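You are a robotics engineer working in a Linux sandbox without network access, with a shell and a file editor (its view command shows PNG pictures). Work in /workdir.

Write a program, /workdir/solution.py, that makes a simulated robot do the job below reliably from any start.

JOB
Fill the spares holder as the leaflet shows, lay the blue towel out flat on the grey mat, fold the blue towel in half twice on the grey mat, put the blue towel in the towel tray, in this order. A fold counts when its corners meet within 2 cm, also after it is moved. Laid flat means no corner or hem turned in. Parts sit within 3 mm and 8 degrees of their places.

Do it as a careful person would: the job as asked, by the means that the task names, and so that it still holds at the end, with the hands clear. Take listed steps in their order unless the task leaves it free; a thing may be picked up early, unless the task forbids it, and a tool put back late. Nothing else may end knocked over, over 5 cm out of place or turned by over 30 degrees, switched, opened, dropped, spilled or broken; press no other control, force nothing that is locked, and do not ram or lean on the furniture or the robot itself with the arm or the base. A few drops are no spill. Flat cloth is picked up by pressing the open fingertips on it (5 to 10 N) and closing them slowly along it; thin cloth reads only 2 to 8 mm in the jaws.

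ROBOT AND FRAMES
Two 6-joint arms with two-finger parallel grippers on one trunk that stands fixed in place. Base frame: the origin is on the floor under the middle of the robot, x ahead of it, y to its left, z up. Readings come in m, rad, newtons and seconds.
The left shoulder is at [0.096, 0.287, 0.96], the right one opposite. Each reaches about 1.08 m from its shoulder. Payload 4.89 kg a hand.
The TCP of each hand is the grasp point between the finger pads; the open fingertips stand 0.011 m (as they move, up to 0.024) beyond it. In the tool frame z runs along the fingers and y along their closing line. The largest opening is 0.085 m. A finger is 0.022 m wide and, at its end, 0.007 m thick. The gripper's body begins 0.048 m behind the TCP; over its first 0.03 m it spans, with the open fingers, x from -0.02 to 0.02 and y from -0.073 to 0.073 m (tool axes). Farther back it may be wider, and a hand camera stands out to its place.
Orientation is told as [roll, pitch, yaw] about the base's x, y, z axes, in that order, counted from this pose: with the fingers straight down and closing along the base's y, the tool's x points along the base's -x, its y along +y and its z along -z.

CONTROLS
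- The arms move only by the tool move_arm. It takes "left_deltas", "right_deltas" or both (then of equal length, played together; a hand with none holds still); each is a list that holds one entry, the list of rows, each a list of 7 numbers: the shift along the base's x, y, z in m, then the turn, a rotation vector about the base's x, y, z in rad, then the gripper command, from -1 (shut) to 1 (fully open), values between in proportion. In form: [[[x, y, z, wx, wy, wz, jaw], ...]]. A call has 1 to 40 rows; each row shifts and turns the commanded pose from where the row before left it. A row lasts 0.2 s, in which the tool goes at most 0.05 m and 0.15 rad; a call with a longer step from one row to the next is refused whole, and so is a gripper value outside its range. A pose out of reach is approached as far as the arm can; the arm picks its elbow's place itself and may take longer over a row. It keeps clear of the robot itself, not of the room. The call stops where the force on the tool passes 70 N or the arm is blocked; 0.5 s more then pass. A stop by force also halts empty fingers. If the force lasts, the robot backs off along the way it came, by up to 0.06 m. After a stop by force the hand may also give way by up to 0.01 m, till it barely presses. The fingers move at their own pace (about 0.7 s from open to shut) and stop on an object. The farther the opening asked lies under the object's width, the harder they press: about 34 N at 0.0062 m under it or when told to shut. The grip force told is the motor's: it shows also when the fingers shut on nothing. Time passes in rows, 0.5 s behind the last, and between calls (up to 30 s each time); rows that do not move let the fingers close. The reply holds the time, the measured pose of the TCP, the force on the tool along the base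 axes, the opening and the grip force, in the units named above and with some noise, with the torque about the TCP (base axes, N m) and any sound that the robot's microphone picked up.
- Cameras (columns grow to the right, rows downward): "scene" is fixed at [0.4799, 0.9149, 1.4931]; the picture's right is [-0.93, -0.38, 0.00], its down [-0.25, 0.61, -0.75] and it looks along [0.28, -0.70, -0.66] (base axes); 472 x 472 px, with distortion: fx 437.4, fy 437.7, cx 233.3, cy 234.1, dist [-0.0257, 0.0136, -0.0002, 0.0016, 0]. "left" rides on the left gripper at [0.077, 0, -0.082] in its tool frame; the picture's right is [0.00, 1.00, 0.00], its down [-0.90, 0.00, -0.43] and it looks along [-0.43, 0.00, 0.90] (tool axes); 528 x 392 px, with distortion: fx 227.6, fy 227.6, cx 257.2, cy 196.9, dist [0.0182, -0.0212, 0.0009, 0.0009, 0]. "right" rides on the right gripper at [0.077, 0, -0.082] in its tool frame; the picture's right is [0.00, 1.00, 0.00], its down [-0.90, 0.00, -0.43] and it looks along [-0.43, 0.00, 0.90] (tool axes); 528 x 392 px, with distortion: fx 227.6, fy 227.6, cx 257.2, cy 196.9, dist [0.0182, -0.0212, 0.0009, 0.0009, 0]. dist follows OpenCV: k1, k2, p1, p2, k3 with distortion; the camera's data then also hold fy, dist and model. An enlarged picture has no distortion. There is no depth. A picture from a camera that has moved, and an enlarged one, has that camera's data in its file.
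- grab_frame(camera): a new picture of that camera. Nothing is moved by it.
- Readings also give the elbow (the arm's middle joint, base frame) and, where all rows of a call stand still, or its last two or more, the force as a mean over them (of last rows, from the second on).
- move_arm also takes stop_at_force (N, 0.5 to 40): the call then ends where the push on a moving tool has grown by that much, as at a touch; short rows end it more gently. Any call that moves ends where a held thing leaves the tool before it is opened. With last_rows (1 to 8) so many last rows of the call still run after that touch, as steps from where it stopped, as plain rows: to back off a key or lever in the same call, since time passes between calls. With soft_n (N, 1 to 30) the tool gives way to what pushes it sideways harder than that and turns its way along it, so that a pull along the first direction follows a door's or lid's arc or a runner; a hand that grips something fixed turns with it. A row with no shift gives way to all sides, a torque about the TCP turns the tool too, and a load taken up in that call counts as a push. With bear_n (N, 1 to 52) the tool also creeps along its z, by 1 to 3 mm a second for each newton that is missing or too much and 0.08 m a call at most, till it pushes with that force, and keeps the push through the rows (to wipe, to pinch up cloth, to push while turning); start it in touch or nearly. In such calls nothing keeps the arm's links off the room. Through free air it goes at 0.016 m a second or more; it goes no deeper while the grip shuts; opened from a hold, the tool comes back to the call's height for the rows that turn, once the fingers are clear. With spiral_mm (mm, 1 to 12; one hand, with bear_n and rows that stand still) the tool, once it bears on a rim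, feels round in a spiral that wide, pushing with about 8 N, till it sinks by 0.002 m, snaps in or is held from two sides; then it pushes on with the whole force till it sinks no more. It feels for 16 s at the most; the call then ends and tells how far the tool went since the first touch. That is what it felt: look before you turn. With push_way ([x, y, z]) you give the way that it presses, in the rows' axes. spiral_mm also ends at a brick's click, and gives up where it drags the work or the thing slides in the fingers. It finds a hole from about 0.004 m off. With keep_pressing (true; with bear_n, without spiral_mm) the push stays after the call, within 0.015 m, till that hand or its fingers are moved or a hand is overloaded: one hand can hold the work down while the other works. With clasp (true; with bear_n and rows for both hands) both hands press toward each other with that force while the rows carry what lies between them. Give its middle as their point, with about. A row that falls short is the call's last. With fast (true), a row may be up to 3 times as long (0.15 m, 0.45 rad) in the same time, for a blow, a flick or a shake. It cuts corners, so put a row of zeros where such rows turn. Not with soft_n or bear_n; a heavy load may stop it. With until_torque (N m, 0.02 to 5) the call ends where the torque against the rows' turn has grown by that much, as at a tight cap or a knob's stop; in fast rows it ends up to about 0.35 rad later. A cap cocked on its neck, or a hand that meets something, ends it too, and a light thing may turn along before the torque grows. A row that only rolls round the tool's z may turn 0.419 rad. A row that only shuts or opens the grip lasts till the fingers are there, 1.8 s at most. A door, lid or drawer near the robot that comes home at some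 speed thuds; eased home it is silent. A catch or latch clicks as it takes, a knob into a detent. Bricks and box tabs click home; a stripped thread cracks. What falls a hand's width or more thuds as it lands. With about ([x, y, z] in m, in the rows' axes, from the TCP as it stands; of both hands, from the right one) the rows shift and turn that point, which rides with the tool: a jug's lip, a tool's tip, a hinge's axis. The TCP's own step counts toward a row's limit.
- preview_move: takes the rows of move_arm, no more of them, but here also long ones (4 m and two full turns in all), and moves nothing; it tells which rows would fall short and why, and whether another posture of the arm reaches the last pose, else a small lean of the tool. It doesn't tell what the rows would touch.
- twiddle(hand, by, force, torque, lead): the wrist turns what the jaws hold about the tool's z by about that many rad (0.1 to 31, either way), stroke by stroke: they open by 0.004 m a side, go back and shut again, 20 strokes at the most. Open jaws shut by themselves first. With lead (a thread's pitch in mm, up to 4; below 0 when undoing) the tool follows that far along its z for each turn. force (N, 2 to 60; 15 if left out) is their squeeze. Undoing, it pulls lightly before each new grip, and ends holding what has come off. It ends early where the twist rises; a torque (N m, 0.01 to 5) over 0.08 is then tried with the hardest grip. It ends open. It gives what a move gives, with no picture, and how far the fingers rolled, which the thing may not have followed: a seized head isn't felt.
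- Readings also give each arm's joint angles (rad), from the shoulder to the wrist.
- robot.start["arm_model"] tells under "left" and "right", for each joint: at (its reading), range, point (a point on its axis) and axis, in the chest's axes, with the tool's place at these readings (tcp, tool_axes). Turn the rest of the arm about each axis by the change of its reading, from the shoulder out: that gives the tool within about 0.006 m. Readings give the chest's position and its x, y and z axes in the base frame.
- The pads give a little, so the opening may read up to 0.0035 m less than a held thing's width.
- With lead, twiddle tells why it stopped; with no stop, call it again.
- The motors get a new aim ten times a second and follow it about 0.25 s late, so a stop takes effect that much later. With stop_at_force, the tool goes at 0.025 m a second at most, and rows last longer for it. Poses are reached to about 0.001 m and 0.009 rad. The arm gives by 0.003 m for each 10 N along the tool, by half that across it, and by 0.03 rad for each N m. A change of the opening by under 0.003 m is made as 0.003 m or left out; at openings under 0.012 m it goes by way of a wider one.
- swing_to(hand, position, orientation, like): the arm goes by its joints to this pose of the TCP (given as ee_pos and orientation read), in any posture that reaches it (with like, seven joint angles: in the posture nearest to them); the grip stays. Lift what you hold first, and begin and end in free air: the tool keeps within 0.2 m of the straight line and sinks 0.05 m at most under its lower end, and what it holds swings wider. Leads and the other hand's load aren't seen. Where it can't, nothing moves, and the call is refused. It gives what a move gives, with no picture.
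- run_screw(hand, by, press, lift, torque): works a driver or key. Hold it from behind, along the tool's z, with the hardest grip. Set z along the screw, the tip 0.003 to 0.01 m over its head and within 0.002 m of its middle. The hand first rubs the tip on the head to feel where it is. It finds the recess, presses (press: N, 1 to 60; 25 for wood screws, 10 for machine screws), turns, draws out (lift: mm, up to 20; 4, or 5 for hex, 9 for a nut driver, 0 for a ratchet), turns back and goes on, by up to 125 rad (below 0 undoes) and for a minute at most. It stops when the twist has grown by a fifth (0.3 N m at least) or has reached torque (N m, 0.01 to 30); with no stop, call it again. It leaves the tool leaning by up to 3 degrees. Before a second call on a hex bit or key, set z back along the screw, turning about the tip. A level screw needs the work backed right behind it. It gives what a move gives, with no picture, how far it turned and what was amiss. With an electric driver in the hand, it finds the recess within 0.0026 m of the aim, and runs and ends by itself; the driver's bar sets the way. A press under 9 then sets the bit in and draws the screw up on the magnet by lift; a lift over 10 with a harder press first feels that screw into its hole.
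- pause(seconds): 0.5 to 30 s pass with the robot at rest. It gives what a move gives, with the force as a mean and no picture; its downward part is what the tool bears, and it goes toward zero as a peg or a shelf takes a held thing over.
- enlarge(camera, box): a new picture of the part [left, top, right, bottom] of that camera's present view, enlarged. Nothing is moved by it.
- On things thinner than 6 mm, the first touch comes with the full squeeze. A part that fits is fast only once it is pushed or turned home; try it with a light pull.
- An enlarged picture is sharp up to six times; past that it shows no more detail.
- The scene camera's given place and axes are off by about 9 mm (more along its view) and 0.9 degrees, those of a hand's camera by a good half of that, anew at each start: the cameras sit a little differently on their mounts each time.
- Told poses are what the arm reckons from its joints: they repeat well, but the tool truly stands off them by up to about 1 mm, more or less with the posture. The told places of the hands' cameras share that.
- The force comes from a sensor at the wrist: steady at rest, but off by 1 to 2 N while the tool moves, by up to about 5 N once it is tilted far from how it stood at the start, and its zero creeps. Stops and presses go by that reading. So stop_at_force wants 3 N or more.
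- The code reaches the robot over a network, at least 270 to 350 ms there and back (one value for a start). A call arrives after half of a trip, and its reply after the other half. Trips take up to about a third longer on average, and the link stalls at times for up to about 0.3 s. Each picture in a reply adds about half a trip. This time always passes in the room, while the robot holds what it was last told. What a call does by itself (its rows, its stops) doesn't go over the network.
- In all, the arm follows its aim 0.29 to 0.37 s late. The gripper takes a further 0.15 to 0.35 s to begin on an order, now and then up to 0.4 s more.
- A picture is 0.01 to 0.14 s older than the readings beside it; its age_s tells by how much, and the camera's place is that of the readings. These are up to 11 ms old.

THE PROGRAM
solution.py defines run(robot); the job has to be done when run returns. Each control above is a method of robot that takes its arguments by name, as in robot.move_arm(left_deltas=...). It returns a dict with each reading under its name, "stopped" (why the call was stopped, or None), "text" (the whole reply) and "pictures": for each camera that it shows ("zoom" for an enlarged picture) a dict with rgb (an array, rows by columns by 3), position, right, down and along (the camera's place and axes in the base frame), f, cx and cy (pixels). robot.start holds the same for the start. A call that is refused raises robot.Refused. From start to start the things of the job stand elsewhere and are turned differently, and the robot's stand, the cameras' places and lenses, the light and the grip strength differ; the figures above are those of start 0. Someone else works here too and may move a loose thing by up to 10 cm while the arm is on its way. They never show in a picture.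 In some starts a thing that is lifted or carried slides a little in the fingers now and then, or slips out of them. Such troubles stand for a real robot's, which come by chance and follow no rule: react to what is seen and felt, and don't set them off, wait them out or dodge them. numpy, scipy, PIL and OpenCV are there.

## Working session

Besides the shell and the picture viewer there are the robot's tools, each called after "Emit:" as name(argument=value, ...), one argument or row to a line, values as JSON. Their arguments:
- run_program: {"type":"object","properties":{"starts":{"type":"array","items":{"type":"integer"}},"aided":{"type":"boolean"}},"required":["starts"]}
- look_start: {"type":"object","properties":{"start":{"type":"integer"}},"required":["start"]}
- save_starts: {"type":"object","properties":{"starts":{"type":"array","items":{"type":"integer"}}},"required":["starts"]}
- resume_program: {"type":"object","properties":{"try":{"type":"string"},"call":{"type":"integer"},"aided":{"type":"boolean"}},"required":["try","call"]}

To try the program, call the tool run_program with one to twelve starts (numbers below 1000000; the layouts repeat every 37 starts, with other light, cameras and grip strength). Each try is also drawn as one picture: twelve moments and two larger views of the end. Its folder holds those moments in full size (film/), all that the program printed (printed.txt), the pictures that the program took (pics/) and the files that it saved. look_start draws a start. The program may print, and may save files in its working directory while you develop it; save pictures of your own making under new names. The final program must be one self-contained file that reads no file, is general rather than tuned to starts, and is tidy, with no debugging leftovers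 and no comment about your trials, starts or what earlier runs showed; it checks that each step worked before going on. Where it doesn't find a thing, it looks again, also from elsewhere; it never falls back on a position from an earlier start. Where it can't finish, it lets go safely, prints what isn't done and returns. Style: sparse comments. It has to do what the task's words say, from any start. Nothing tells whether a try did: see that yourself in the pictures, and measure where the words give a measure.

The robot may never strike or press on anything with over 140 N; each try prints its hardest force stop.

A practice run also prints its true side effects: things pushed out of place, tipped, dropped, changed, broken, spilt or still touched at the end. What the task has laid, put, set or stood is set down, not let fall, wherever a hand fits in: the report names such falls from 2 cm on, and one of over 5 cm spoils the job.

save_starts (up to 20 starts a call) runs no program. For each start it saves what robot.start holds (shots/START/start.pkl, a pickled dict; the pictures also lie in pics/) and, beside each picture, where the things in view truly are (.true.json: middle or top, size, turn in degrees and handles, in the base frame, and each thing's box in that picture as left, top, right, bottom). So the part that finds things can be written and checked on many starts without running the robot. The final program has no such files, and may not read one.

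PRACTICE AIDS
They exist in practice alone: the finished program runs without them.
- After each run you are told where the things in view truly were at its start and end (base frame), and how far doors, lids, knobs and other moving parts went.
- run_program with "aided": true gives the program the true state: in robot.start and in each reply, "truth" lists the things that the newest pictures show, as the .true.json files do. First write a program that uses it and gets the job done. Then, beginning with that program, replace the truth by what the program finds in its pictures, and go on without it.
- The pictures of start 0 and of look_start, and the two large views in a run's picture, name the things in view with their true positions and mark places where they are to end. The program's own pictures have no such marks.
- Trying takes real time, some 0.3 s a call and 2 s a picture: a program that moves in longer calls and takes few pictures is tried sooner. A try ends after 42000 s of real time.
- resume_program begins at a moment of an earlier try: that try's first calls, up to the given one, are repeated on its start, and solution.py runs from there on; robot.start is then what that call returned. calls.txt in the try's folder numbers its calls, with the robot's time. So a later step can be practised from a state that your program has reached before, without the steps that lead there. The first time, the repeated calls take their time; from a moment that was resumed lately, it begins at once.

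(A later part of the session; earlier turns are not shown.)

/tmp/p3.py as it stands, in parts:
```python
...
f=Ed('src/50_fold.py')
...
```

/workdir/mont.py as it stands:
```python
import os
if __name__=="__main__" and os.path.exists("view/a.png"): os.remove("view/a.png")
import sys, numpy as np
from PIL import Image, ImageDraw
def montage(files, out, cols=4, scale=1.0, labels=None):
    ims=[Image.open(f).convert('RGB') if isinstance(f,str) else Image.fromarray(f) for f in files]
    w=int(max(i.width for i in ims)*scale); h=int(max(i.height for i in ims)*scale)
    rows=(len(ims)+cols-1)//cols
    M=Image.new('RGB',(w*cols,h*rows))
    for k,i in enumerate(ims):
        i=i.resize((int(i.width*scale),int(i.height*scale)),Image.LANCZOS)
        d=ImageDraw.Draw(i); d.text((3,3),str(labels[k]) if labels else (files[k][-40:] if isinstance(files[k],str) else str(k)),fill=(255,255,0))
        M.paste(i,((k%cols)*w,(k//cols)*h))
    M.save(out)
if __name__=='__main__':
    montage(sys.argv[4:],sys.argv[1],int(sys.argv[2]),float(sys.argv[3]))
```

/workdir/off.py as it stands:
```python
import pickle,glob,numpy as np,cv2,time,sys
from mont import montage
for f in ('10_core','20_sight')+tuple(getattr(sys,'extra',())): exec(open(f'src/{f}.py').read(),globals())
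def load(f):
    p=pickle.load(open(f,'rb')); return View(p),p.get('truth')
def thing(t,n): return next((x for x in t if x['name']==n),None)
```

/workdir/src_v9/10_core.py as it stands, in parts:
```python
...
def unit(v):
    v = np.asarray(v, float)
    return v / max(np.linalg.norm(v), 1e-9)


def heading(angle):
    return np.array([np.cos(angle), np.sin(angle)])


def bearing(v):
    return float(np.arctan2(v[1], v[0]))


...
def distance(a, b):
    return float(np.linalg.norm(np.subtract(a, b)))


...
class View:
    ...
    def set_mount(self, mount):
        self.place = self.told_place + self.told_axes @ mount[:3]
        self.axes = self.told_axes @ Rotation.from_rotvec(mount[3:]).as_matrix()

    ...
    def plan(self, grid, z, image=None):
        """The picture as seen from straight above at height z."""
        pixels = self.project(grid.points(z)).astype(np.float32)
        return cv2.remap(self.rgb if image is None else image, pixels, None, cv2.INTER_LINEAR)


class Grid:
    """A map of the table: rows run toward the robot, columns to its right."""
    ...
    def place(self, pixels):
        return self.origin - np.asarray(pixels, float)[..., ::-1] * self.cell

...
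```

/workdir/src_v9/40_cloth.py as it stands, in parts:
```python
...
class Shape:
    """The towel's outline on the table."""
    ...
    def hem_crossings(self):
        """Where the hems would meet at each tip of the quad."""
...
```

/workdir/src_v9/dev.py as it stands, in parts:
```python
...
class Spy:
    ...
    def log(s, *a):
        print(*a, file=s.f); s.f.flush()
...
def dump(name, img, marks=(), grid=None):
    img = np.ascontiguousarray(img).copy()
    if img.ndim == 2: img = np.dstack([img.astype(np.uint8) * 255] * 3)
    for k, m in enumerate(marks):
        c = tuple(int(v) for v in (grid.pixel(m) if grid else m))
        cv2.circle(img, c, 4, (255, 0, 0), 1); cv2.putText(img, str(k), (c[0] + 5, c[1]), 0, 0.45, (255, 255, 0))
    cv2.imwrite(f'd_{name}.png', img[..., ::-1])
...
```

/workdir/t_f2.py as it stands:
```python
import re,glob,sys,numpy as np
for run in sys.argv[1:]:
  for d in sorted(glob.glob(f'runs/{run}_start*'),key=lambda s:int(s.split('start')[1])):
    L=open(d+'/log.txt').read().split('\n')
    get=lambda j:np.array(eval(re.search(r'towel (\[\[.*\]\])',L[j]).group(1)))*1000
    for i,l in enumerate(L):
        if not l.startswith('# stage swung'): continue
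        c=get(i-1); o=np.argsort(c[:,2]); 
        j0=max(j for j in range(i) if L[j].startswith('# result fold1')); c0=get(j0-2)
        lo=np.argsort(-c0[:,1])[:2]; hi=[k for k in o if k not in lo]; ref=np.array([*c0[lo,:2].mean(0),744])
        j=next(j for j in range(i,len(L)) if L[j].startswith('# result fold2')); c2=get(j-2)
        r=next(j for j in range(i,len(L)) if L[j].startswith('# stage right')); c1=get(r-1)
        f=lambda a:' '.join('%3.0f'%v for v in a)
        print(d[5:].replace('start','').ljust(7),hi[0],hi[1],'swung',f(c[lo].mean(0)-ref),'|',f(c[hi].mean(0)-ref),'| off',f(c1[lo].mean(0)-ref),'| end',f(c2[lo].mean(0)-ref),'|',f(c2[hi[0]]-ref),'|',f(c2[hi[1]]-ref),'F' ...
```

```bash
cd /workdir && python3 t_f2.py 034 | cut -c1-170; for s in 27 32 36; do echo == $s; grep -hE "^# (gap|grip 2[0-9][0-9] clamp|grip [34][0-9][0-9] clamp|overhang|result)" runs/034_start$s/log.txt | cut -c1-170 | tail -14; done; cat pk.py
```

```text
034_27  3 0 swung   0  -2   6 |   4  -4  45 | off   0  -2   6 | end  -0   0   2 |   4  17   1 |   8  17   5 F [3.0, -4.4, -0.6] 0.0072
034_29  3 0 swung   0   0   4 |   0 -10  46 | off   0   0   4 | end   0   0   2 |  -2   2   5 |  -1   4   8 F [0.0, -0.4, 0.5] 0.0025
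034_30  3 0 swung   0   0   2 |   0 -10  46 | off   0   0   2 | end   1   0   2 |  -2   1   5 |   0   1   9 F [-1.2, -3.0, -0.7] 0.002
034_32  3 0 swung   0  -2   6 |   2  -6  47 | off   0  -2   6 | end   0  -1   3 |   4  12   3 |   4  10  12 F [4.0, -4.7, 0.4] 0.0044
034_32  1 2 swung   0   0   6 |   1  -8  46 | off   0   0   6 | end   0   1   2 |   1   4   7 |   4   8   9 F [2.8, -1.3, 1.6] 0.0023
034_33  3 0 swung   0  -0   2 |   0  -8  45 | off   0  -0   2 | end   0   0   2 |  -2   4   4 |   0   2   8 F [1.3, -2.1, -0.8] 0.0023
034_34  3 0 swung   1  -2   2 |  -3 -10  44 | off   1  -2   2 | end   0  -1   2 |  -5   5   3 |   2   6   8 F [1.3, -4.7, -2.1] 0.002
034_35  3 0 swung   0   0   2 |  -1 -12  44 | off   0   0   2 | end   0   0   2 |  -2   0   5 |  -0   0   7 F [2.9, -2.2, 0.4] 0.0023
034_36  3 0 swung   0   0   2 |   1  -2  46 | off   0   0   2 | end  -0   0   3 |  -6   6   6 |  -8   2  14 F [-0.9, 1.7, 1.3] 0.002
034_36  2 3 swung   0   0   7 |   4  -8  42 | off   0   0   6 | end   0   2   2 |   3  -4  22 |  -1   3  14 F [-0.9, 1.0, 0.6] 0.0024
034_37  3 0 swung   0   0   2 |  -2 -10  46 | off   0   0   2 | end   0   1   2 |  -4   2   3 |  -1   2   8 F [-0.3, -0.1, 2.3] 0.0024
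034_38  3 0 swung   0   0   4 |   3  -6  47 | off   0   0   4 | end   0   1   2 |   4   8   5 |   4   8   8 F [2.4, -2.4, -1.2] 0.002
034_41  2 3 swung   0  -2   1 |   4  -6  46 | off   0  -2   1 | end   2   0   2 |  -3  10   6 |   4   8   6 F [1.5, -4.6, -5.1] 0.0027
034_42  3 0 swung   0   0   2 |  -0  -8  45 | off   0   0   2 | end  -0   0   3 |  -4   3   6 |  -1   1  10 F [0.7, 2.0, -1.2] 0.0033
== 27
# overhang 198 [-38, -7]
# overhang 203 [24, 21]
# grip 207 clamp True -0.0021 [('left', 0.0019, 1.29), ('right', 0.0019, 1.31)]
# result fold1 231 gaps [8, 11, 269, 271, 276, 279] [[-1, 1, -7], [-7, -5, 1], [-6, -3, 12], [2, 8, -6]]
# gap 235 [2. 9.] @ [0.7745 0.141 ] [0. 1.]
# gap 239 [6. 3.] @ [ 0.575  -0.0605] [-1.  0.]
# overhang 239 20.9 44.8 -43.4
# grip 244 clamp True -0.0002 [('left', 0.0024, 1.45)]
# result fold2 265 gaps [3, 6, 17, 18, 19, 20] [[-2, 0, 5], [-11, -17, 1], [-11, -17, 4], [-7, 0, 1]]
# gap 269 [7. 8.] @ [0.779 0.154] [0. 1.]
# result tray 281 gaps [7, 7, 11, 16, 16, 19] [[-99, 61, 10], [-103, 49, 1], [-101, 51, 7], [-101, 67, 6]]
# gap 285 [2. 2.] @ [ 0.8758 -0.278 ] [-0.7071  0.7071]
== 32
# result tray 307 gaps [2, 12, 13, 16, 16, 17] [[-66, 65, 15], [-73, 62, 4], [-71, 63, 4], [-67, 78, 6]]
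# gap 311 [17. 16.] @ [ 0.9534 -0.1674] [-0.7071  0.7071]
# overhang 404 [-55, -29]
# overhang 409 [15, 18]
# grip 413 clamp True -0.0004 [('left', 0.0021, 1.27), ('right', 0.0017, 1.45)]
# result fold1 438 gaps [9, 14, 263, 264, 277, 278] [[-4, -1, 10], [11, 8, -4], [0, 0, -8], [-4, -2, 1]]
# gap 442 [2. 7.] @ [0.8195 0.24  ] [0. 1.]
# gap 446 [1. 1.] @ [0.621 0.042] [-1.  0.]
# overhang 446 24.4 45.2 -45.0
# grip 451 clamp True 0.0002 [('left', 0.0023, 1.45)]
# result fold2 472 gaps [4, 4, 6, 7, 9, 13] [[-7, -7, 3], [-7, -6, 7], [-4, -1, 9], [-8, -10, 1]]
# gap 476 [1. 2.] @ [0.824 0.248] [0. 1.]
# result tray 488 gaps [4, 4, 5, 8, 8, 12] [[-68, 61, 4], [-66, 62, 7], [-66, 62, 12], [-69, 58, 1]]
# gap 492 [8. 6.] @ [ 0.9521 -0.1872] [-0.7071  0.7071]
== 36
# result tray 270 gaps [2, 9, 10, 11, 14, 20] [[-42, 49, 18], [-49, 58, 1], [-45, 59, 9], [-44, 57, 10]]
# overhang 342 [-73, -64]
# overhang 347 [21, -1]
# overhang 352 [23, 15]
# grip 356 clamp True -0.0024 [('left', 0.002, 1.27), ('right', 0.0103, 1.25)]
# result fold1 382 gaps [5, 12, 306, 307, 310, 311] [[-6, 2, 7], [-2, 4, 6], [5, -1, -20], [1, 3, -9]]
# gap 386 [4. 2.] @ [0.7975 0.141 ] [0. 1.]
# gap 390 [15.  3.] @ [ 0.579 -0.08 ] [-1.  0.]
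# overhang 390 14.3 45.1 -47.7
# grip 395 clamp True 0.0023 [('left', 0.0033, 1.45)]
# result fold2 416 gaps [3, 11, 12, 13, 21, 22] [[-7, -1, 2], [-4, -1, 1], [-3, -7, 22], [-7, 0, 14]]
# gap 420 [2. 9.] @ [0.8   0.147] [0. 1.]
# result tray 432 gaps [2, 12, 13, 14, 25, 25] [[-85, 71, 8], [-86, 69, 7], [-71, 62, 26], [-81, 68, 19]]
# gap 436 [3. 5.] @ [ 0.8867 -0.2748] [-0.7071  0.7071]
"""pk.py cols scale run:first:last ... -> the program's pictures between two calls"""
from off import *
import os
out=[]
for a in sys.argv[3:]:
    run,lo,hi=a.split(':')
    for f in sorted(glob.glob(f'runs/{run[:3]}_start{run[4:]}/p*.pkl')):
        n=int(os.path.basename(f)[1:].split('_')[0])
        if not int(lo)<=n<=int(hi): continue
        v,tr=load(f); im=np.clip(v.rgb.astype(float)*1.35,0,255).astype(np.uint8)
        t=thing(tr or [],'blue towel')
        if t:
            for k,p in enumerate(v.project(np.array(t['own_corners']))):
                if abs(p).max()<3000: cv2.circle(im,tuple(np.int32(p)),5,(255,0,0),1); cv2.putText(im,str(k),tuple(np.int32(p+5)),0,0.5,(255,255,0))
        out.append((cv2.resize(im,(528,392)),run+' '+os.path.basename(f)[1:-4]))
if os.path.exists('view/a.png'): os.remove('view/a.png')
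montage([s[0] for s in out],'view/a.png',int(sys.argv[1]),float(sys.argv[2]),[s[1] for s in out])
```

```bash
cd /workdir && python3 pk.py 4 0.7 034_27:232:239 034_27:266:269 034_27:282:285 034_36:387:390 034_36:417:420 034_36:433:436 034_30:274:277 034_30:258:261 034_32:308:311; grep -h "^# grip" runs/034_start27/log.txt | tail -3;  grep -h "^# grip" runs/034_start30/log.txt | tail -3; grep -h "^# grip 2" runs/034_start32/log.txt | tail -3
```

```text
# grip 244 clamp True -0.0002 [('left', 0.0024, 1.45)]
# grip 250 0.043 [('right', 0.0072, 0.11)]
# grip 276 0.055 [('right', 0.0031, 0.11)]
# grip 236 clamp True -0.0001 [('left', 0.0024, 1.45)]
# grip 242 0.043 [('right', 0.002, 0.11)]
# grip 268 0.055 [('right', 0.0027, 0.11)]
# grip 249 0.042 [('left', 0.0021, 0.0), ('right', 0.0023, 0.0)]
# grip 270 clamp True 0.0006 [('left', 0.0023, 1.45)]
# grip 276 0.043 [('right', 0.0044, 0.11)]
```

View /workdir/view/a.png

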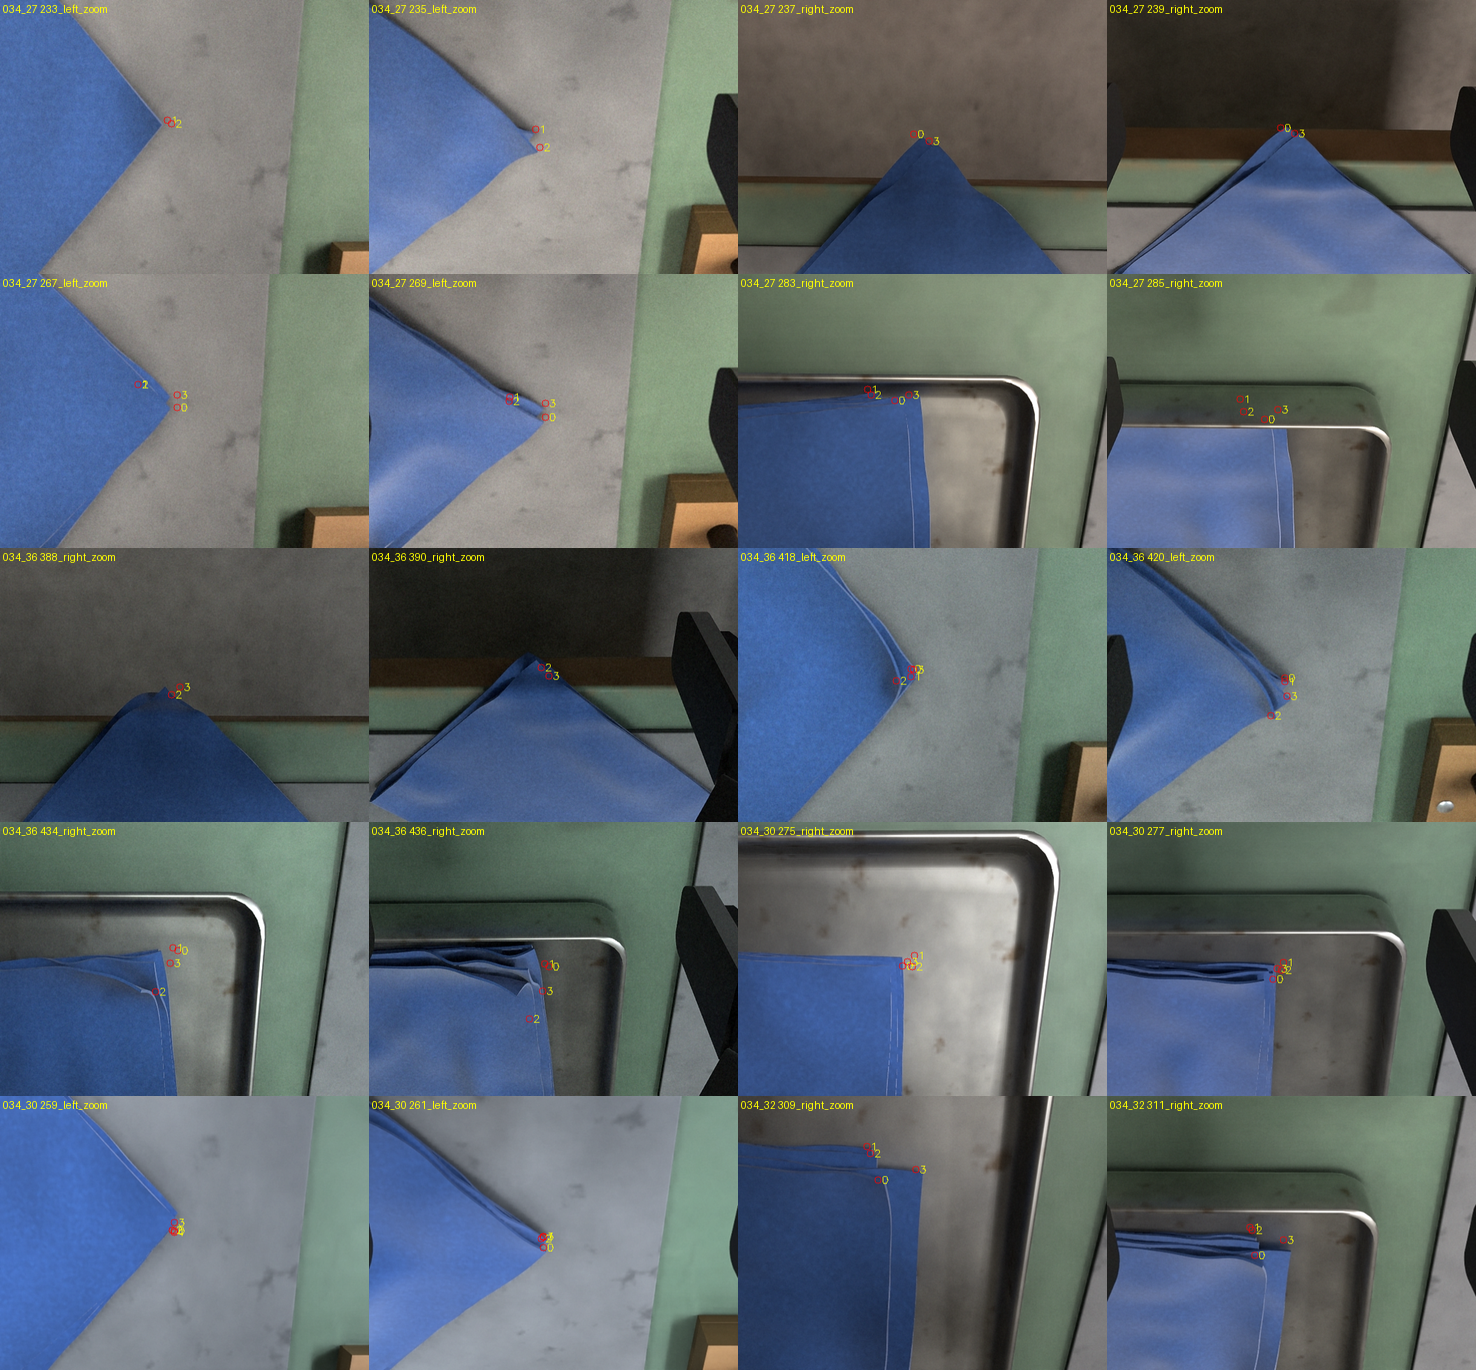

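```bash
cd /workdir; cat off.py; cat > t_gap.py <<'E'
from off import *
import re,os
rows=[]
for d in sorted(glob.glob('runs/03[234]_start*')):
    L=open(d+'/log.txt').read().split('\n'); res=None
    for l in L:
        m=re.match(r'# result (\w+) (\d+) gaps (\[.*?\]) (\[\[.*\]\])',l)
        if m: res=m; continue
        m=re.match(r'# gap (\d+) \[(.*?)\] @ \[(.*?)\] \[(.*?)\]',l)
        if m:
            n=int(m[1]); tip=np.array(m[3].split(),float); out=np.array(m[4].split(),float)
            fs=[glob.glob(f'{d}/p{k:03d}_*zoom.pkl') for k in (n-2,n)]
            if all(fs): rows.append((d[5:],res[1],int(res[2]),tip,out,[f[0] for f in fs],m[2]))
pickle.dump(rows,open('/tmp/gaprows.pkl','wb')); print(len(rows))
E
python3 t_gap.py
```

```text
import pickle,glob,numpy as np,cv2,time,sys
from mont import montage
for f in ('10_core','20_sight')+tuple(getattr(sys,'extra',())): exec(open(f'src/{f}.py').read(),globals())
def load(f):
    p=pickle.load(open(f,'rb')); return View(p),p.get('truth')
def thing(t,n): return next((x for x in t if x['name']==n),None)
197
```

```bash
cd /workdir && cat > t_gap2.py <<'E'
import sys; sys.extra=('40_cloth',)
from off import *
import re
rows=pickle.load(open('/tmp/gaprows.pkl','rb')); out=[]
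for run,stage,n,tip,way,fs,old in rows:
    l=[l for l in open(f'runs/{run}/log.txt') if l.startswith('# mounts')][0]
    mounts,grey,mat=[eval(x) for x in re.match(r'# mounts (.*) grey (.*) mat (.*)',l).groups()]
    if stage!='fold1' or way[1]<.5: continue
    v,tr=load(fs[0]); v.set_mount(np.array(mounts['left' if 'left' in fs[0] else 'right']))
    c=np.array(thing(tr,'blue towel')['own_corners']); c=c[np.argsort(np.linalg.norm(c[:,:2]-tip,axis=1))[:2]]
    g=Grid(tip,.06,.0005); s=Shape(v.plan(g,.746),g)
    f=glob.glob(f'runs/{run}/p{n:03d}_*.pkl')[0]; v,_=load(f); v.set_mount(np.array(mounts['right'])); G=Grid(np.array(mat)+[.02,-.17],np.array([.29,.5]),.001)
    S=Shape(v.plan(G,.746),G); X=S.hem_crossings(); x=X[np.argmax(X[:,1])]
    m=c[:,:2].mean(0); e=[tip-m,x-m,s.tip(way,tip)-m,np.mean([s.tip(heading(np.pi/2+t),tip) for t in (-.45,.45)],0)-m]
    if distance(*c[:,:2])<.016: out.append(e); print(run,np.round((c[:,2]-.744)*1000).astype(int),*[np.round(k*1000).astype(int) for k in e])
out=np.array(out)*1000; print(out.mean(0).round(1),out.std(0).round(1))
E
python3 t_gap2.py | tail -42
```

```text
032_start19 [1 3] [ 3 -3] [1 4] [1 0] [1 0]
032_start22 [1 1] [-4  1] [1 5] [-4  3] [-4  3]
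032_start22 [1 4] [ 2 -2] [6 5] [4 1] [2 0]
032_start23 [4 3] [ 2 -3] [1 3] [-2  0] [ 1 -1]
032_start23 [ 5 19] [4 3] [3 5] [1 4] [1 4]
032_start24 [ 2 15] [5 1] [2 5] [1 1] [1 0]
032_start24 [ 9 12] [5 3] [1 1] [-1  0] [-1 -1]
032_start24 [10  1] [4 2] [1 3] [0 1] [0 0]
032_start8 [1 1] [2 0] [3 4] [1 2] [1 2]
032_start8 [6 1] [ 1 -3] [-3 -2] [1 1] [1 1]
032_start9 [4 1] [ 2 -2] [-1 -1] [0 1] [0 0]
032_start9 [1 1] [ 5 -2] [3 7] [6 3] [4 1]
033_start10 [1 3] [ 1 -3] [2 0] [ 0 -1] [ 1 -1]
033_start11 [3 1] [ 3 -2] [1 3] [0 1] [0 0]
033_start2 [4 3] [-2  1] [ 3 12] [-1  0] [ 7 -4]
033_start21 [1 8] [3 1] [3 3] [1 0] [ 1 -1]
033_start22 [1 6] [ 2 -1] [ 3 -1] [ 1 -1] [ 1 -1]
033_start24 [ 1 17] [5 1] [0 3] [1 1] [1 1]
033_start3 [3 1] [ 1 -3] [2 4] [2 2] [2 1]
033_start6 [3 1] [2 1] [-5 -3] [3 2] [2 2]
033_start8 [2 1] [-1 -3] [2 4] [-2  0] [-1 -1]
034_start27 [12  1] [6 4] [4 7] [1 0] [1 0]
034_start29 [1 5] [ 1 -2] [1 1] [1 0] [ 1 -1]
034_start30 [2 3] [ 1 -2] [2 2] [1 0] [ 1 -1]
034_start32 [6 4] [3 2] [-1  0] [0 0] [0 0]
034_start32 [10  1] [4 2] [5 5] [1 0] [ 1 -1]
034_start33 [1 2] [ 0 -2] [2 3] [0 0] [0 0]
034_start34 [2 1] [-1 -3] [2 5] [0 0] [0 0]
034_start35 [4 1] [ 1 -4] [0 0] [1 0] [ 1 -1]
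034_start36 [4 1] [0 2] [-1  3] [-2  4] [-2  4]
034_start36 [6 7] [ 3 -3] [2 1] [3 1] [2 0]
034_start37 [3 1] [-1 -3] [0 2] [0 0] [0 0]
034_start38 [7 1] [3 1] [1 2] [1 0] [1 0]
034_start41 [1 1] [-2 -2] [-5 -2] [-2  0] [-2  0]
034_start42 [5 1] [ 0 -3] [4 4] [-1  1] [-1  1]
[[ 2.2 -0.6]
 [ 1.5  3. ]
 [ 0.7  0.8]
 [ 0.8  0.2]] [[2.7 2.2]
 [2.3 2.8]
 [1.9 1.4]
 [1.6 1.6]]
```

```bash
cd /workdir && cat > t_gap3.py <<'E'
import sys; sys.extra=('40_cloth',)
from off import *
import re
rows=pickle.load(open('/tmp/gaprows.pkl','rb')); out=[]
for run,stage,n,tip,way,fs,old in rows:
    if stage!=sys.argv[1]: continue
    l=[l for l in open(f'runs/{run}/log.txt') if l.startswith('# mounts')][0]
    mounts,grey,mat=[eval(x) for x in re.match(r'# mounts (.*) grey (.*) mat (.*)',l).groups()]
    ims=[];feat=[]
    for f in fs:
        v,tr=load(f); v.set_mount(np.array(mounts['left' if 'left' in f else 'right']))
        c=np.array(thing(tr,'blue towel')['own_corners'])
        g=Grid(tip,.05,.0004); im=v.plan(g,.746); ims.append(im)
        try: s=Shape(im,g)
        except Trouble: continue
        sight=unit(v.place-[*tip,.744])
        for t in (.45,.6,.7):
            e=[s.tip(heading(bearing(way)+k*t),tip) for k in (-1,1)]
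            feat.append(99 if e[0] is None else np.linalg.norm(np.cross(np.append(e[0]-e[1],0),sight))*1000)
    gap=max(distance(p,q) for p in c for q in c)*1000; gxy=max(distance(p[:2],q[:2]) for p in c for q in c)*1000
    out.append((gap,gxy,np.ptp(c[:,2])*1000,run,np.round(feat).astype(int),ims))
out.sort(key=lambda o:o[0])
for o in out: print('%.0f xy%.0f z%.0f'%o[:3],o[3],o[4])
sel=out[-20:]+out[:4]
montage([np.clip(np.hstack(o[5])*1.4,0,255).astype(np.uint8) for o in sel],'view/a.png',4,0.72,['%.0f xy%.0f z%.0f %s'%o[:4] for o in sel])
E
python3 t_gap3.py fold2
```

```text
5 xy3 z5 033_start21 [ 3  5 10  6  9 13]
6 xy3 z6 034_start35 [ 4  6 11  6 10 15]
7 xy6 z5 032_start15 [ 6  9 12  5  8 12]
7 xy4 z7 034_start37 [ 4  7 11  7  9 13]
8 xy4 z7 034_start33 [ 4  7 13  7  9 14]
8 xy4 z8 034_start30 [ 5  7 15  7  9 13]
8 xy4 z7 034_start29 [ 2  4 10  5  8 12]
9 xy8 z6 032_start12 [ 8 11 15  5  6  8]
9 xy5 z8 033_start3 [ 8 10 14  6  9 13]
9 xy6 z9 034_start42 [ 3  5 12  5  9 16]
9 xy8 z8 032_start14 [ 6 11 21  5 10 14]
9 xy7 z8 033_start11 [ 3  8 14  7 10 16]
10 xy9 z7 034_start34 [ 9 10 14 10 11 13]
10 xy9 z5 033_start10 [ 4  6 12  5  6 10]
10 xy8 z8 032_start23 [ 3  7 15  3  4 31]
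11 xy6 z9 032_start14 [1 3 9 4 7 9]
11 xy6 z10 033_start22 [ 7  8 10  8 10 13]
12 xy8 z8 032_start11 [ 4  6 11  2  5 13]
12 xy9 z7 034_start38 [2 5 9 4 6 9]
12 xy12 z4 032_start22 [ 2  5 19  2  3 19]
12 xy11 z11 032_start19 [10 13 19 10 11 14]
13 xy10 z8 034_start32 [ 1  2  3  2 10 15]
13 xy11 z10 033_start24 [ 8 10 16 11 16 20]
13 xy13 z5 034_start41 [ 9 10 16  8  9 13]
14 xy8 z13 032_start9 [ 4  9 19 11 12 14]
14 xy9 z10 032_start8 [10 11 13  2  5 21]
14 xy7 z12 033_start8 [ 6 11 21  3  9 21]
14 xy9 z12 032_start10 [12 15 19 14 19 21]
15 xy15 z4 032_start24 [12 13 16 11 12 22]
15 xy14 z15 032_start24 [11 21 39 13 29 38]
15 xy14 z10 034_start32 [ 2  3 21  7  9 13]
16 xy12 z10 032_start13 [ 2  4 13  8 13 17]
16 xy14 z7 033_start2 [ 2 16 24  2  4 15]
16 xy8 z15 032_start23 [ 9 13 25 15 16 20]
16 xy13 z12 032_start12 [15 18 31  7  8 11]
17 xy7 z17 032_start24 [ 3  4 18 13 16 23]
17 xy10 z15 032_start9 [ 5  8 13  3  9 11]
17 xy17 z6 033_start6 [12 22 26  9 17 18]
18 xy14 z13 034_start36 [2 4 8 2 5 7]
20 xy19 z4 034_start27 [ 7 10 14  8 11 14]
20 xy18 z13 032_start8 [16 23 27 20 22 24]
21 xy18 z12 032_start15 [ 2  6 26  2 13 21]
21 xy16 z14 032_start13 [15 17 20  6  8 16]
22 xy8 z21 034_start36 [ 3  5 22  9 10 12]
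22 xy22 z5 033_start20 [ 6 25 30 12 14 21]
23 xy15 z20 032_start10 [16 22 30  7 14 20]
25 xy13 z22 032_start22 [ 4  7 14 14 15 15]
27 xy26 z8 033_start23 [ 7 11 14 10 11 12]
44 xy44 z7 033_start7 [32 46 47 27 36 38]
114 xy114 z7 032_start11 [ 3  6 14 15 19 23]
```

View /workdir/view/a.png

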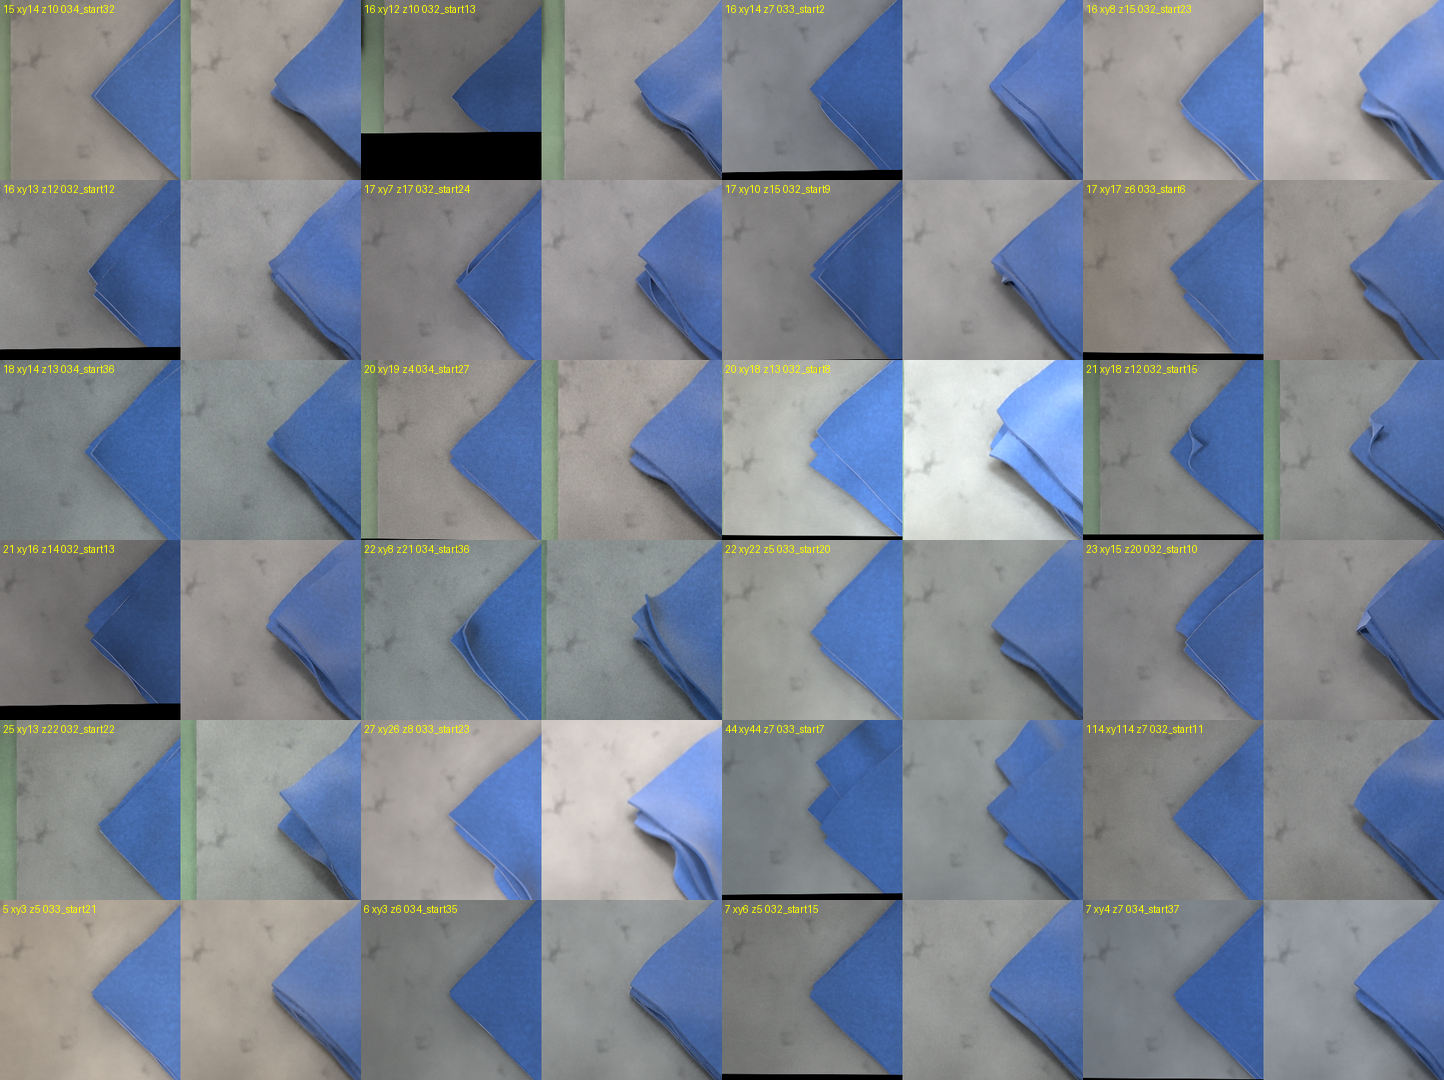

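```bash
cd /workdir && cat > t_gap4.py <<'E'
import sys; sys.extra=('40_cloth',)
from off import *
import re
rows=pickle.load(open('/tmp/gaprows.pkl','rb')); out=[]
for run,stage,n,tip,way,fs,old in rows:
    if stage!=sys.argv[1] or way[1]<.5: continue
    l=[l for l in open(f'runs/{run}/log.txt') if l.startswith('# mounts')][0]
    mounts,grey,mat=[eval(x) for x in re.match(r'# mounts (.*) grey (.*) mat (.*)',l).groups()]
    E=[];V=[]
    for f in fs:
        v,tr=load(f); v.set_mount(np.array(mounts['left' if 'left' in f else 'right']))
        c=np.array(thing(tr,'blue towel')['own_corners'])
        if stage=='fold1': c=c[np.argsort(np.linalg.norm(c[:,:2]-tip,axis=1))[:2]]
        g=Grid(tip,.05,.0005); s=Shape(v.plan(g,.746),g); V.append(v)
        E.append({t:s.tip(heading(bearing(way)+t),tip,.035) for t in (-.785,-.6,-.45,0,.45,.6,.785)})
    if any(e is None for d in E for e in d.values()): continue
    n1=heading(bearing(way)-.785); k=(tip-V[1].place[:2])/(V[1].place[2]-.746)-(tip-V[0].place[:2])/(V[0].place[2]-.746)
    rise=(E[1][-.785]-E[0][-.785])@n1/(k@n1)
    P=[E[i][t] for i in (0,1) for t in (-.6,.6)]; Q=[E[i][t] for i in (0,1) for t in (-.45,.45)]
    gap=max(distance(p,q) for p in c for q in c)*1000; gxy=max(distance(p[:2],q[:2]) for p in c for q in c)*1000
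    out.append((gap,gxy,np.ptp(c[:,2])*1000,run,rise*1000,max(distance(p,q) for p in P for q in P)*1000,max(distance(p,q) for p in Q for q in Q)*1000))
for o in sorted(out): print('%.0f xy%.0f z%.0f %s rise %.0f span6 %.0f span45 %.0f'%o)
E
python3 t_gap4.py fold2 | sed 's/start//' | paste - - | column -t
```

```text
bash: column: command not found
```

```bash
cd /workdir && python3 t_gap4.py fold2 | sed 's/start//; s/span6//; s/span45//; s/rise//' | paste - - -
```

```text
5 xy3 z5 033_21  7  11  8	6 xy3 z6 034_35  7  15  10	7 xy6 z5 032_15  5  12  8
7 xy4 z7 034_37  9  15  11	8 xy4 z7 034_33  8  14  11	8 xy4 z8 034_30  7  15  12
8 xy4 z7 034_29  9  11  7	9 xy8 z6 032_12  2  11  9	9 xy5 z8 033_3  5  18  12
9 xy6 z9 034_42  10  17  12	9 xy8 z8 032_14  5  16  8	9 xy7 z8 033_11  6  15  11
10 xy9 z7 034_34  8  16  15	10 xy9 z5 033_10  5  11  9	10 xy8 z8 032_23  10  16  14
11 xy6 z9 032_14  10  10  9	11 xy6 z10 033_22  6  15  13	12 xy8 z8 032_11  6  10  6
12 xy9 z7 034_38  7  10  8	12 xy12 z4 032_22  3  6  3	12 xy11 z11 032_19  11  23  21
13 xy10 z8 034_32  11  14  9	13 xy11 z10 033_24  9  21  17	13 xy13 z5 034_41  4  14  13
14 xy8 z13 032_9  11  18  14	14 xy9 z10 032_8  2  11  10	14 xy7 z12 033_8  3  12  8
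14 xy9 z12 032_10  12  25  22	15 xy15 z4 032_24  7  18  16	15 xy14 z15 032_24  10  37  30
15 xy14 z10 034_32  6  13  11	16 xy12 z10 032_13  12  17  10	16 xy14 z7 033_2  6  18  4
16 xy8 z15 032_23  15  27  24	16 xy13 z12 032_12  4  20  19	17 xy7 z17 032_24  14  22  18
17 xy10 z15 032_9  4  11  9	17 xy17 z6 033_6  2  23  13	18 xy14 z13 034_36  5  10  6
20 xy19 z4 034_27  6  16  12	20 xy18 z13 032_8  14  35  33	21 xy18 z12 032_15  5  18  4
21 xy16 z14 032_13  3  20  16	22 xy8 z21 034_36  13  18  14	22 xy22 z5 033_20  2  23  16
23 xy15 z20 032_10  3  29  19	25 xy13 z22 032_22  17  24  21	27 xy26 z8 033_23  9  19  14
44 xy44 z7 033_7  2  48  37	114 xy114 z7 032_11  14  26  20	
```

```bash
cd /workdir && python3 t_gap4.py tray | awk '{print $1,$2,$4,$8,$10}' | sed 's/start//' | paste - - - - -; echo; python3 t_gap4.py fold1 | awk '{print $1,$2,$4,$8,$10}' | sed 's/start//' | paste - - - - -; echo; sed 's/way\[1\]<.5/way[1]>.5/' t_gap4.py > /tmp/t5.py; cp /tmp/t5.py t_gap5.py; python3 t_gap5.py fold1 | awk '{print $1,$2,$4,$8,$10}' | sed 's/start//' | paste - - - - -
```

```text
7 xy5 034_41 11 5	8 xy3 034_34 8 6	9 xy4 034_33 18 15	9 xy5 032_12 7 3	9 xy5 034_29 11 5
9 xy7 032_15 6 3	9 xy5 034_42 6 3	9 xy7 033_10 23 21	10 xy5 033_11 19 17	10 xy7 033_21 7 3
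10 xy4 032_14 10 4	10 xy6 034_30 6 3	11 xy10 032_11 15 13	11 xy6 032_14 24 20	11 xy6 032_19 37 22
11 xy7 032_13 16 12	12 xy10 034_38 16 14	12 xy7 034_35 19 16	12 xy6 032_23 22 8	12 xy6 034_37 12 11
12 xy6 032_10 15 9	12 xy5 034_32 13 9	13 xy10 032_8 8 4	13 xy6 033_24 23 20	14 xy14 033_2 41 34
14 xy14 032_24 18 15	15 xy4 032_23 13 6	15 xy12 033_3 27 24	15 xy4 032_9 5 2	16 xy9 033_22 6 3
17 xy17 034_32 25 17	17 xy11 032_24 10 4	18 xy16 032_22 20 16	19 xy10 032_8 9 6	19 xy12 032_9 5 2
19 xy18 034_27 21 18	20 xy16 032_12 11 4	20 xy18 033_8 27 26	21 xy17 032_13 17 15	21 xy21 033_6 29 28
22 xy19 033_23 28 28	22 xy22 033_20 27 24	23 xy21 032_15 9 8	24 xy18 032_10 22 8	25 xy17 034_36 16 8
33 xy22 032_22 7 4	116 xy116 032_11 16 16			

2 xy0 032_19 16 9	2 xy1 032_14 16 4	2 xy1 033_10 5 3	2 xy1 034_37 4 2	2 xy2 034_34 21 3
2 xy1 033_3 16 4	2 xy1 034_32 10 7	3 xy2 033_11 16 10	3 xy3 032_10 18 13	3 xy3 034_33 4 3
3 xy3 034_30 6 4	3 xy1 034_35 6 3	3 xy3 032_11 21 5	4 xy2 032_9 17 5	4 xy4 033_8 15 6
4 xy2 034_29 5 4	5 xy4 034_36 18 9	5 xy5 034_41 14 3	5 xy1 032_15 9 5	5 xy5 032_13 12 8
5 xy4 032_24 16 11	5 xy5 032_12 10 5	6 xy3 033_22 7 5	6 xy4 034_42 18 3	6 xy4 032_8 4 2
6 xy1 034_38 11 8	6 xy5 032_13 10 7	6 xy6 032_23 10 9	6 xy6 032_8 18 7	6 xy2 032_14 10 9
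7 xy2 033_21 9 8	7 xy2 032_12 8 4	7 xy7 033_2 39 34	8 xy4 032_10 17 14	8 xy8 033_6 11 4
9 xy1 034_32 11 9	9 xy9 032_22 11 6	10 xy4 032_24 18 10	11 xy10 034_36 6 4	11 xy2 034_27 13 12
12 xy12 032_22 14 2	13 xy13 032_9 15 6	13 xy10 032_15 4 2	13 xy9 032_10 26 15	14 xy5 032_24 21 12
14 xy10 032_11 20 19	16 xy16 032_8 20 19	17 xy4 033_24 16 10	17 xy9 032_23 8 5	17 xy17 033_20 22 21
22 xy17 033_23 21 13	25 xy25 033_7 29 28			

2 xy1 032_8 16 13	2 xy1 032_23 18 15	2 xy2 033_8 11 10	5 xy4 032_15 11 10	6 xy4 032_14 13 12
6 xy5 034_35 10 8	6 xy6 033_10 16 13	6 xy4 032_13 13 11	6 xy2 032_12 9 9	6 xy6 034_38 13 12
6 xy5 032_12 16 13	7 xy7 032_22 5 2	7 xy6 034_37 11 10	7 xy4 034_36 14 11	7 xy7 033_11 12 9
7 xy5 032_11 12 11	7 xy7 034_41 17 15	8 xy8 034_27 14 11	8 xy7 034_33 15 12	8 xy6 034_42 15 14
9 xy8 032_24 15 9	9 xy7 032_22 9 8	9 xy7 033_3 16 15	9 xy6 032_24 13 9	9 xy9 034_29 10 9
9 xy5 032_9 11 10	10 xy5 034_32 16 14	10 xy9 034_30 11 10	10 xy9 033_24 19 15	10 xy10 032_19 17 11
10 xy8 033_22 15 13	11 xy9 034_34 18 16	11 xy9 032_10 20 19	11 xy6 032_13 15 12	12 xy10 033_21 14 13
12 xy4 032_14 12 10	12 xy6 034_36 37 20	13 xy13 032_10 29 7	13 xy13 033_6 9 8	14 xy14 034_32 10 9
15 xy14 033_23 15 9	17 xy7 032_23 10 8	19 xy18 032_8 24 22	19 xy19 032_15 12 10	19 xy19 032_24 16 7
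23 xy7 032_9 18 15	23 xy23 032_10 39 38	25 xy25 032_11 13 6		
```

```bash
cd /workdir && for st in fold1 tray; do python3 t_gap3.py $st | tr -d '[]' | awk '{a=($5>$8?$5:$8); b=($6>$9?$6:$9); if (b>14 || ($1>19 && $1<200)) print $1,$2,$4,a,b}' | sed 's/start//' | paste - - - - -; echo; done
```

```text
267 xy267 033_2 22 37	277 xy277 034_42 2 15	278 xy278 032_24 10 15	279 xy279 034_34 2 15	279 xy279 032_9 6 15
283 xy282 033_20 20 21	285 xy284 033_23 6 33	288 xy288 032_8 18 19	290 xy290 033_7 26 28	311 xy310 034_36 15 37
319 xy319 032_10 2 24	321 xy321 032_8 6 15	321 xy321 032_8 20 21	322 xy321 032_10 12 23	322 xy321 032_10 34 38

11 xy6 032_19 2 15	11 xy7 032_13 11 15	12 xy6 032_23 9 25	14 xy14 033_2 11 31	14 xy14 032_24 14 16
17 xy17 034_32 19 24	18 xy16 032_22 13 15	20 xy16 032_12 3 10	20 xy18 033_8 2 3	21 xy17 032_13 2 4
21 xy21 033_6 20 21	22 xy19 033_23 20 21	22 xy22 033_20 23 23	23 xy21 032_15 8 9	24 xy18 032_10 5 21
25 xy17 034_36 5 11	33 xy22 032_22 4 6	116 xy116 032_11 12 13		
```

```bash
cd /workdir && grep -h "FLAT" runs/03[34]_start*/log.txt | cut -c10-140 ; grep -n "FLAT" runs/034_start36/log.txt | cut -c1-30; grep "^#" runs/034_start41/log.txt | sed -n '/survey 2[01]/,/stage/p' | cut -c1-150 | head -30
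```

```text
202 share 1.019 truth 1.0 | -4/3 z11 | 1/2 z3 | 1/2 z1 | 1/4 z1 [278 317 274 314] skew 4 mid [-26 -11] FLAT
209 share 1.015 truth 1.0 | 2/1 z4 | 6/4 z1 | 3/3 z1 | 2/2 z1 [276 318 275 314] skew 2 mid [-25 -13] FLAT
210 share 1.018 truth 1.0 | 3/1 z1 | 4/2 z1 | 2/3 z1 | 1/2 z1 [277 314 274 316] skew 3 mid [-28   7] FLAT
207 share 1.014 truth 1.0 | -4/6 z14 | 3/2 z2 | 6/4 z1 | 3/1 z1 [278 318 274 316] skew 5 mid [-25  -9] FLAT
221 share 1.008 truth 1.0 | -1/1 z4 | 4/4 z9 | 4/6 z1 | 2/3 z1 [271 316 276 313] skew -3 mid [-31  -4] FLAT
211 share 1.013 truth 1.0 | -2/2 z6 | -0/1 z9 | 4/8 z1 | -1/3 z4 [275 313 275 310] skew 1 mid [-32  -5] FLAT
202 share 1.009 truth 1.0 | 0/3 z3 | 3/0 z2 | 5/4 z1 | 4/1 z1 [275 313 277 317] skew 1 mid [-28  -9] FLAT
227 share 1.006 truth 1.0 | 2/2 z3 | 3/2 z10 | 5/6 z1 | 3/2 z1 [275 314 274 314] skew 2 mid [-22  -3] FLAT
209 share 1.018 truth 1.0 | 3/1 z1 | 5/3 z1 | 4/4 z1 | 2/1 z1 [276 314 277 317] skew 2 mid [-32  -5] FLAT
219 share 1.016 truth 1.0 | 1/0 z4 | 3/2 z1 | 6/5 z1 | 2/3 z1 [277 317 278 316] skew 3 mid [-27 -23] FLAT
208 share 1.006 truth 1.0 | 0/2 z4 | 4/2 z1 | 4/4 z1 | 3/3 z1 [275 314 276 312] skew 0 mid [-27 -11] FLAT
205 share 1.016 truth 1.0 | 5/3 z3 | 3/1 z1 | 4/5 z1 | 6/4 z1 [277 316 276 319] skew 2 mid [-27 -12] FLAT
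217 share 1.007 truth 0.99 | -1/3 z8 | 2/2 z5 | 5/3 z1 | 3/2 z1 [274 317 275 315] skew 3 mid [-20  -4] FLAT
207 share 1.005 truth 1.0 | 3/1 z4 | 1/0 z7 | 4/6 z1 | 0/5 z2 [275 317 274 309] skew 4 mid [-30  10] FLAT
209 share 1.010 truth 1.0 | -5/0 z9 | 5/4 z1 | 4/6 z1 | 3/2 z1 [275 314 275 314] skew -0 mid [-25  -8] FLAT
243 share 1.002 truth 1.0 | 8/3 z1 | -0/3 z1 | 3/3 z1 | 0/6 z3 [274 317 270 310] skew 5 mid [-21 -19] FLAT
424 share 1.008 truth 0.99 | 3/3 z1 | 3/2 z6 | 9/8 z1 | 5/1 z1 [277 311 276 315] skew -5 mid [-20 -18] FLAT
231 share 1.013 truth 1.0 | 5/1 z1 | 4/2 z1 | 4/4 z1 | 6/2 z1 [277 315 277 318] skew -2 mid [-20  -3] FLAT
206 share 1.012 truth 1.0 | 7/1 z1 | 3/2 z1 | 4/5 z1 | 2/2 z2 [276 318 277 315] skew -0 mid [-26   7] FLAT
240 share 1.017 truth 1.0 | -3/2 z10 | 2/1 z3 | 6/6 z1 | 3/3 z1 [276 316 276 316] skew 6 mid [-26  -9] FLAT
206 share 1.014 truth 1.0 | 2/1 z3 | 1/1 z6 | 4/4 z1 | 0/1 z4 [275 315 275 315] skew 3 mid [-33  -7] FLAT
368 share 1.014 truth 1.0 | 2/2 z2 | 5/1 z1 | 5/5 z3 | 7/22 z20 [312 275 317 280] skew -9 mid [-33  -7] FLAT
210 share 1.011 truth 1.0 | 1/2 z3 | 2/2 z1 | 6/5 z1 | 1/4 z1 [275 316 276 315] skew 6 mid [-28 -27] FLAT
207 share 1.012 truth 1.0 | -3/2 z9 | 2/1 z9 | 4/3 z1 | 5/2 z2 [276 314 275 318] skew 1 mid [-24 -26] FLAT
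232 share 1.005 truth 1.0 | 5/5 z4 | 5/2 z1 | 7/6 z17 | 2/1 z5 [316 276 316 277] skew 14 mid [-38  -7] FLAT
237 share 1.005 truth 1.0 | 4/3 z4 | 9/4 z-6 | 7/5 z8 | 3/4 z5 [317 279 314 278] skew 3 mid [-96  -6] FLAT
251 share 1.012 truth 1.0 | 1/4 z3 | 2/0 z1 | 3/2 z1 | 4/1 z1 [315 275 315 278] skew -3 mid [-51  -5] FLAT
211 share 1.010 truth 1.0 | 3/2 z1 | 5/2 z3 | 4/2 z1 | 3/3 z1 [275 314 274 313] skew 1 mid [-25 -27] FLAT
271:# survey 206 share 1.014 t
484:# survey 368 share 1.014 t
# survey 207 share 0.820 truth 0.82 | 2/9 z12 | 5/1 z1 | 3/3 z1 | -15/28 z7 [270 275 317 192] skew 13 mid [ 13 -17] 
# overhang 207 [-90, -126]
# survey 212 share 0.986 truth 0.96 | -1/13 z19 | 12/6 z-16 | 10/10 z-18 | 13/11 z1 [310 274 312 276] skew -9 mid [-105   -9] 
# overhang 212 [22, 19]
# grip 216 clamp True -0.0003 [('left', 0.0015, 1.29), ('right', 0.0019, 1.25)]
# span 221 0.2795 1.4
# turned 224
# survey 226 share 0.997 truth 1.0 | 5/4 z4 | 3/1 z1 | 27/32 z28 | 3/3 z5 [317 277 308 278] skew 9 mid [-36   4] 
# ironed 230 ['right']
# survey 232 share 1.005 truth 1.0 | 5/5 z4 | 5/2 z1 | 7/6 z17 | 2/1 z5 [316 276 316 277] skew 14 mid [-38  -7] FLAT
# overhang 232 [-50, -44]
# survey 237 share 1.005 truth 1.0 | 4/3 z4 | 9/4 z-6 | 7/5 z8 | 3/4 z5 [317 279 314 278] skew 3 mid [-96  -6] FLAT
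# overhang 237 [10, 12]
# grip 241 clamp True 0.0001 [('left', 0.0015, 1.29), ('right', 0.0015, 1.25)]
# span 246 0.284 0.85
# turned 249
# survey 251 share 1.012 truth 1.0 | 1/4 z3 | 2/0 z1 | 3/2 z1 | 4/1 z1 [315 275 315 278] skew -3 mid [-51  -5] FLAT
# grip 257 0.042 [('left', 0.0019, 0.0), ('right', 0.0019, 0.0)]
# stage hung 259 [-18   5  -2] [-1  1  1]
```

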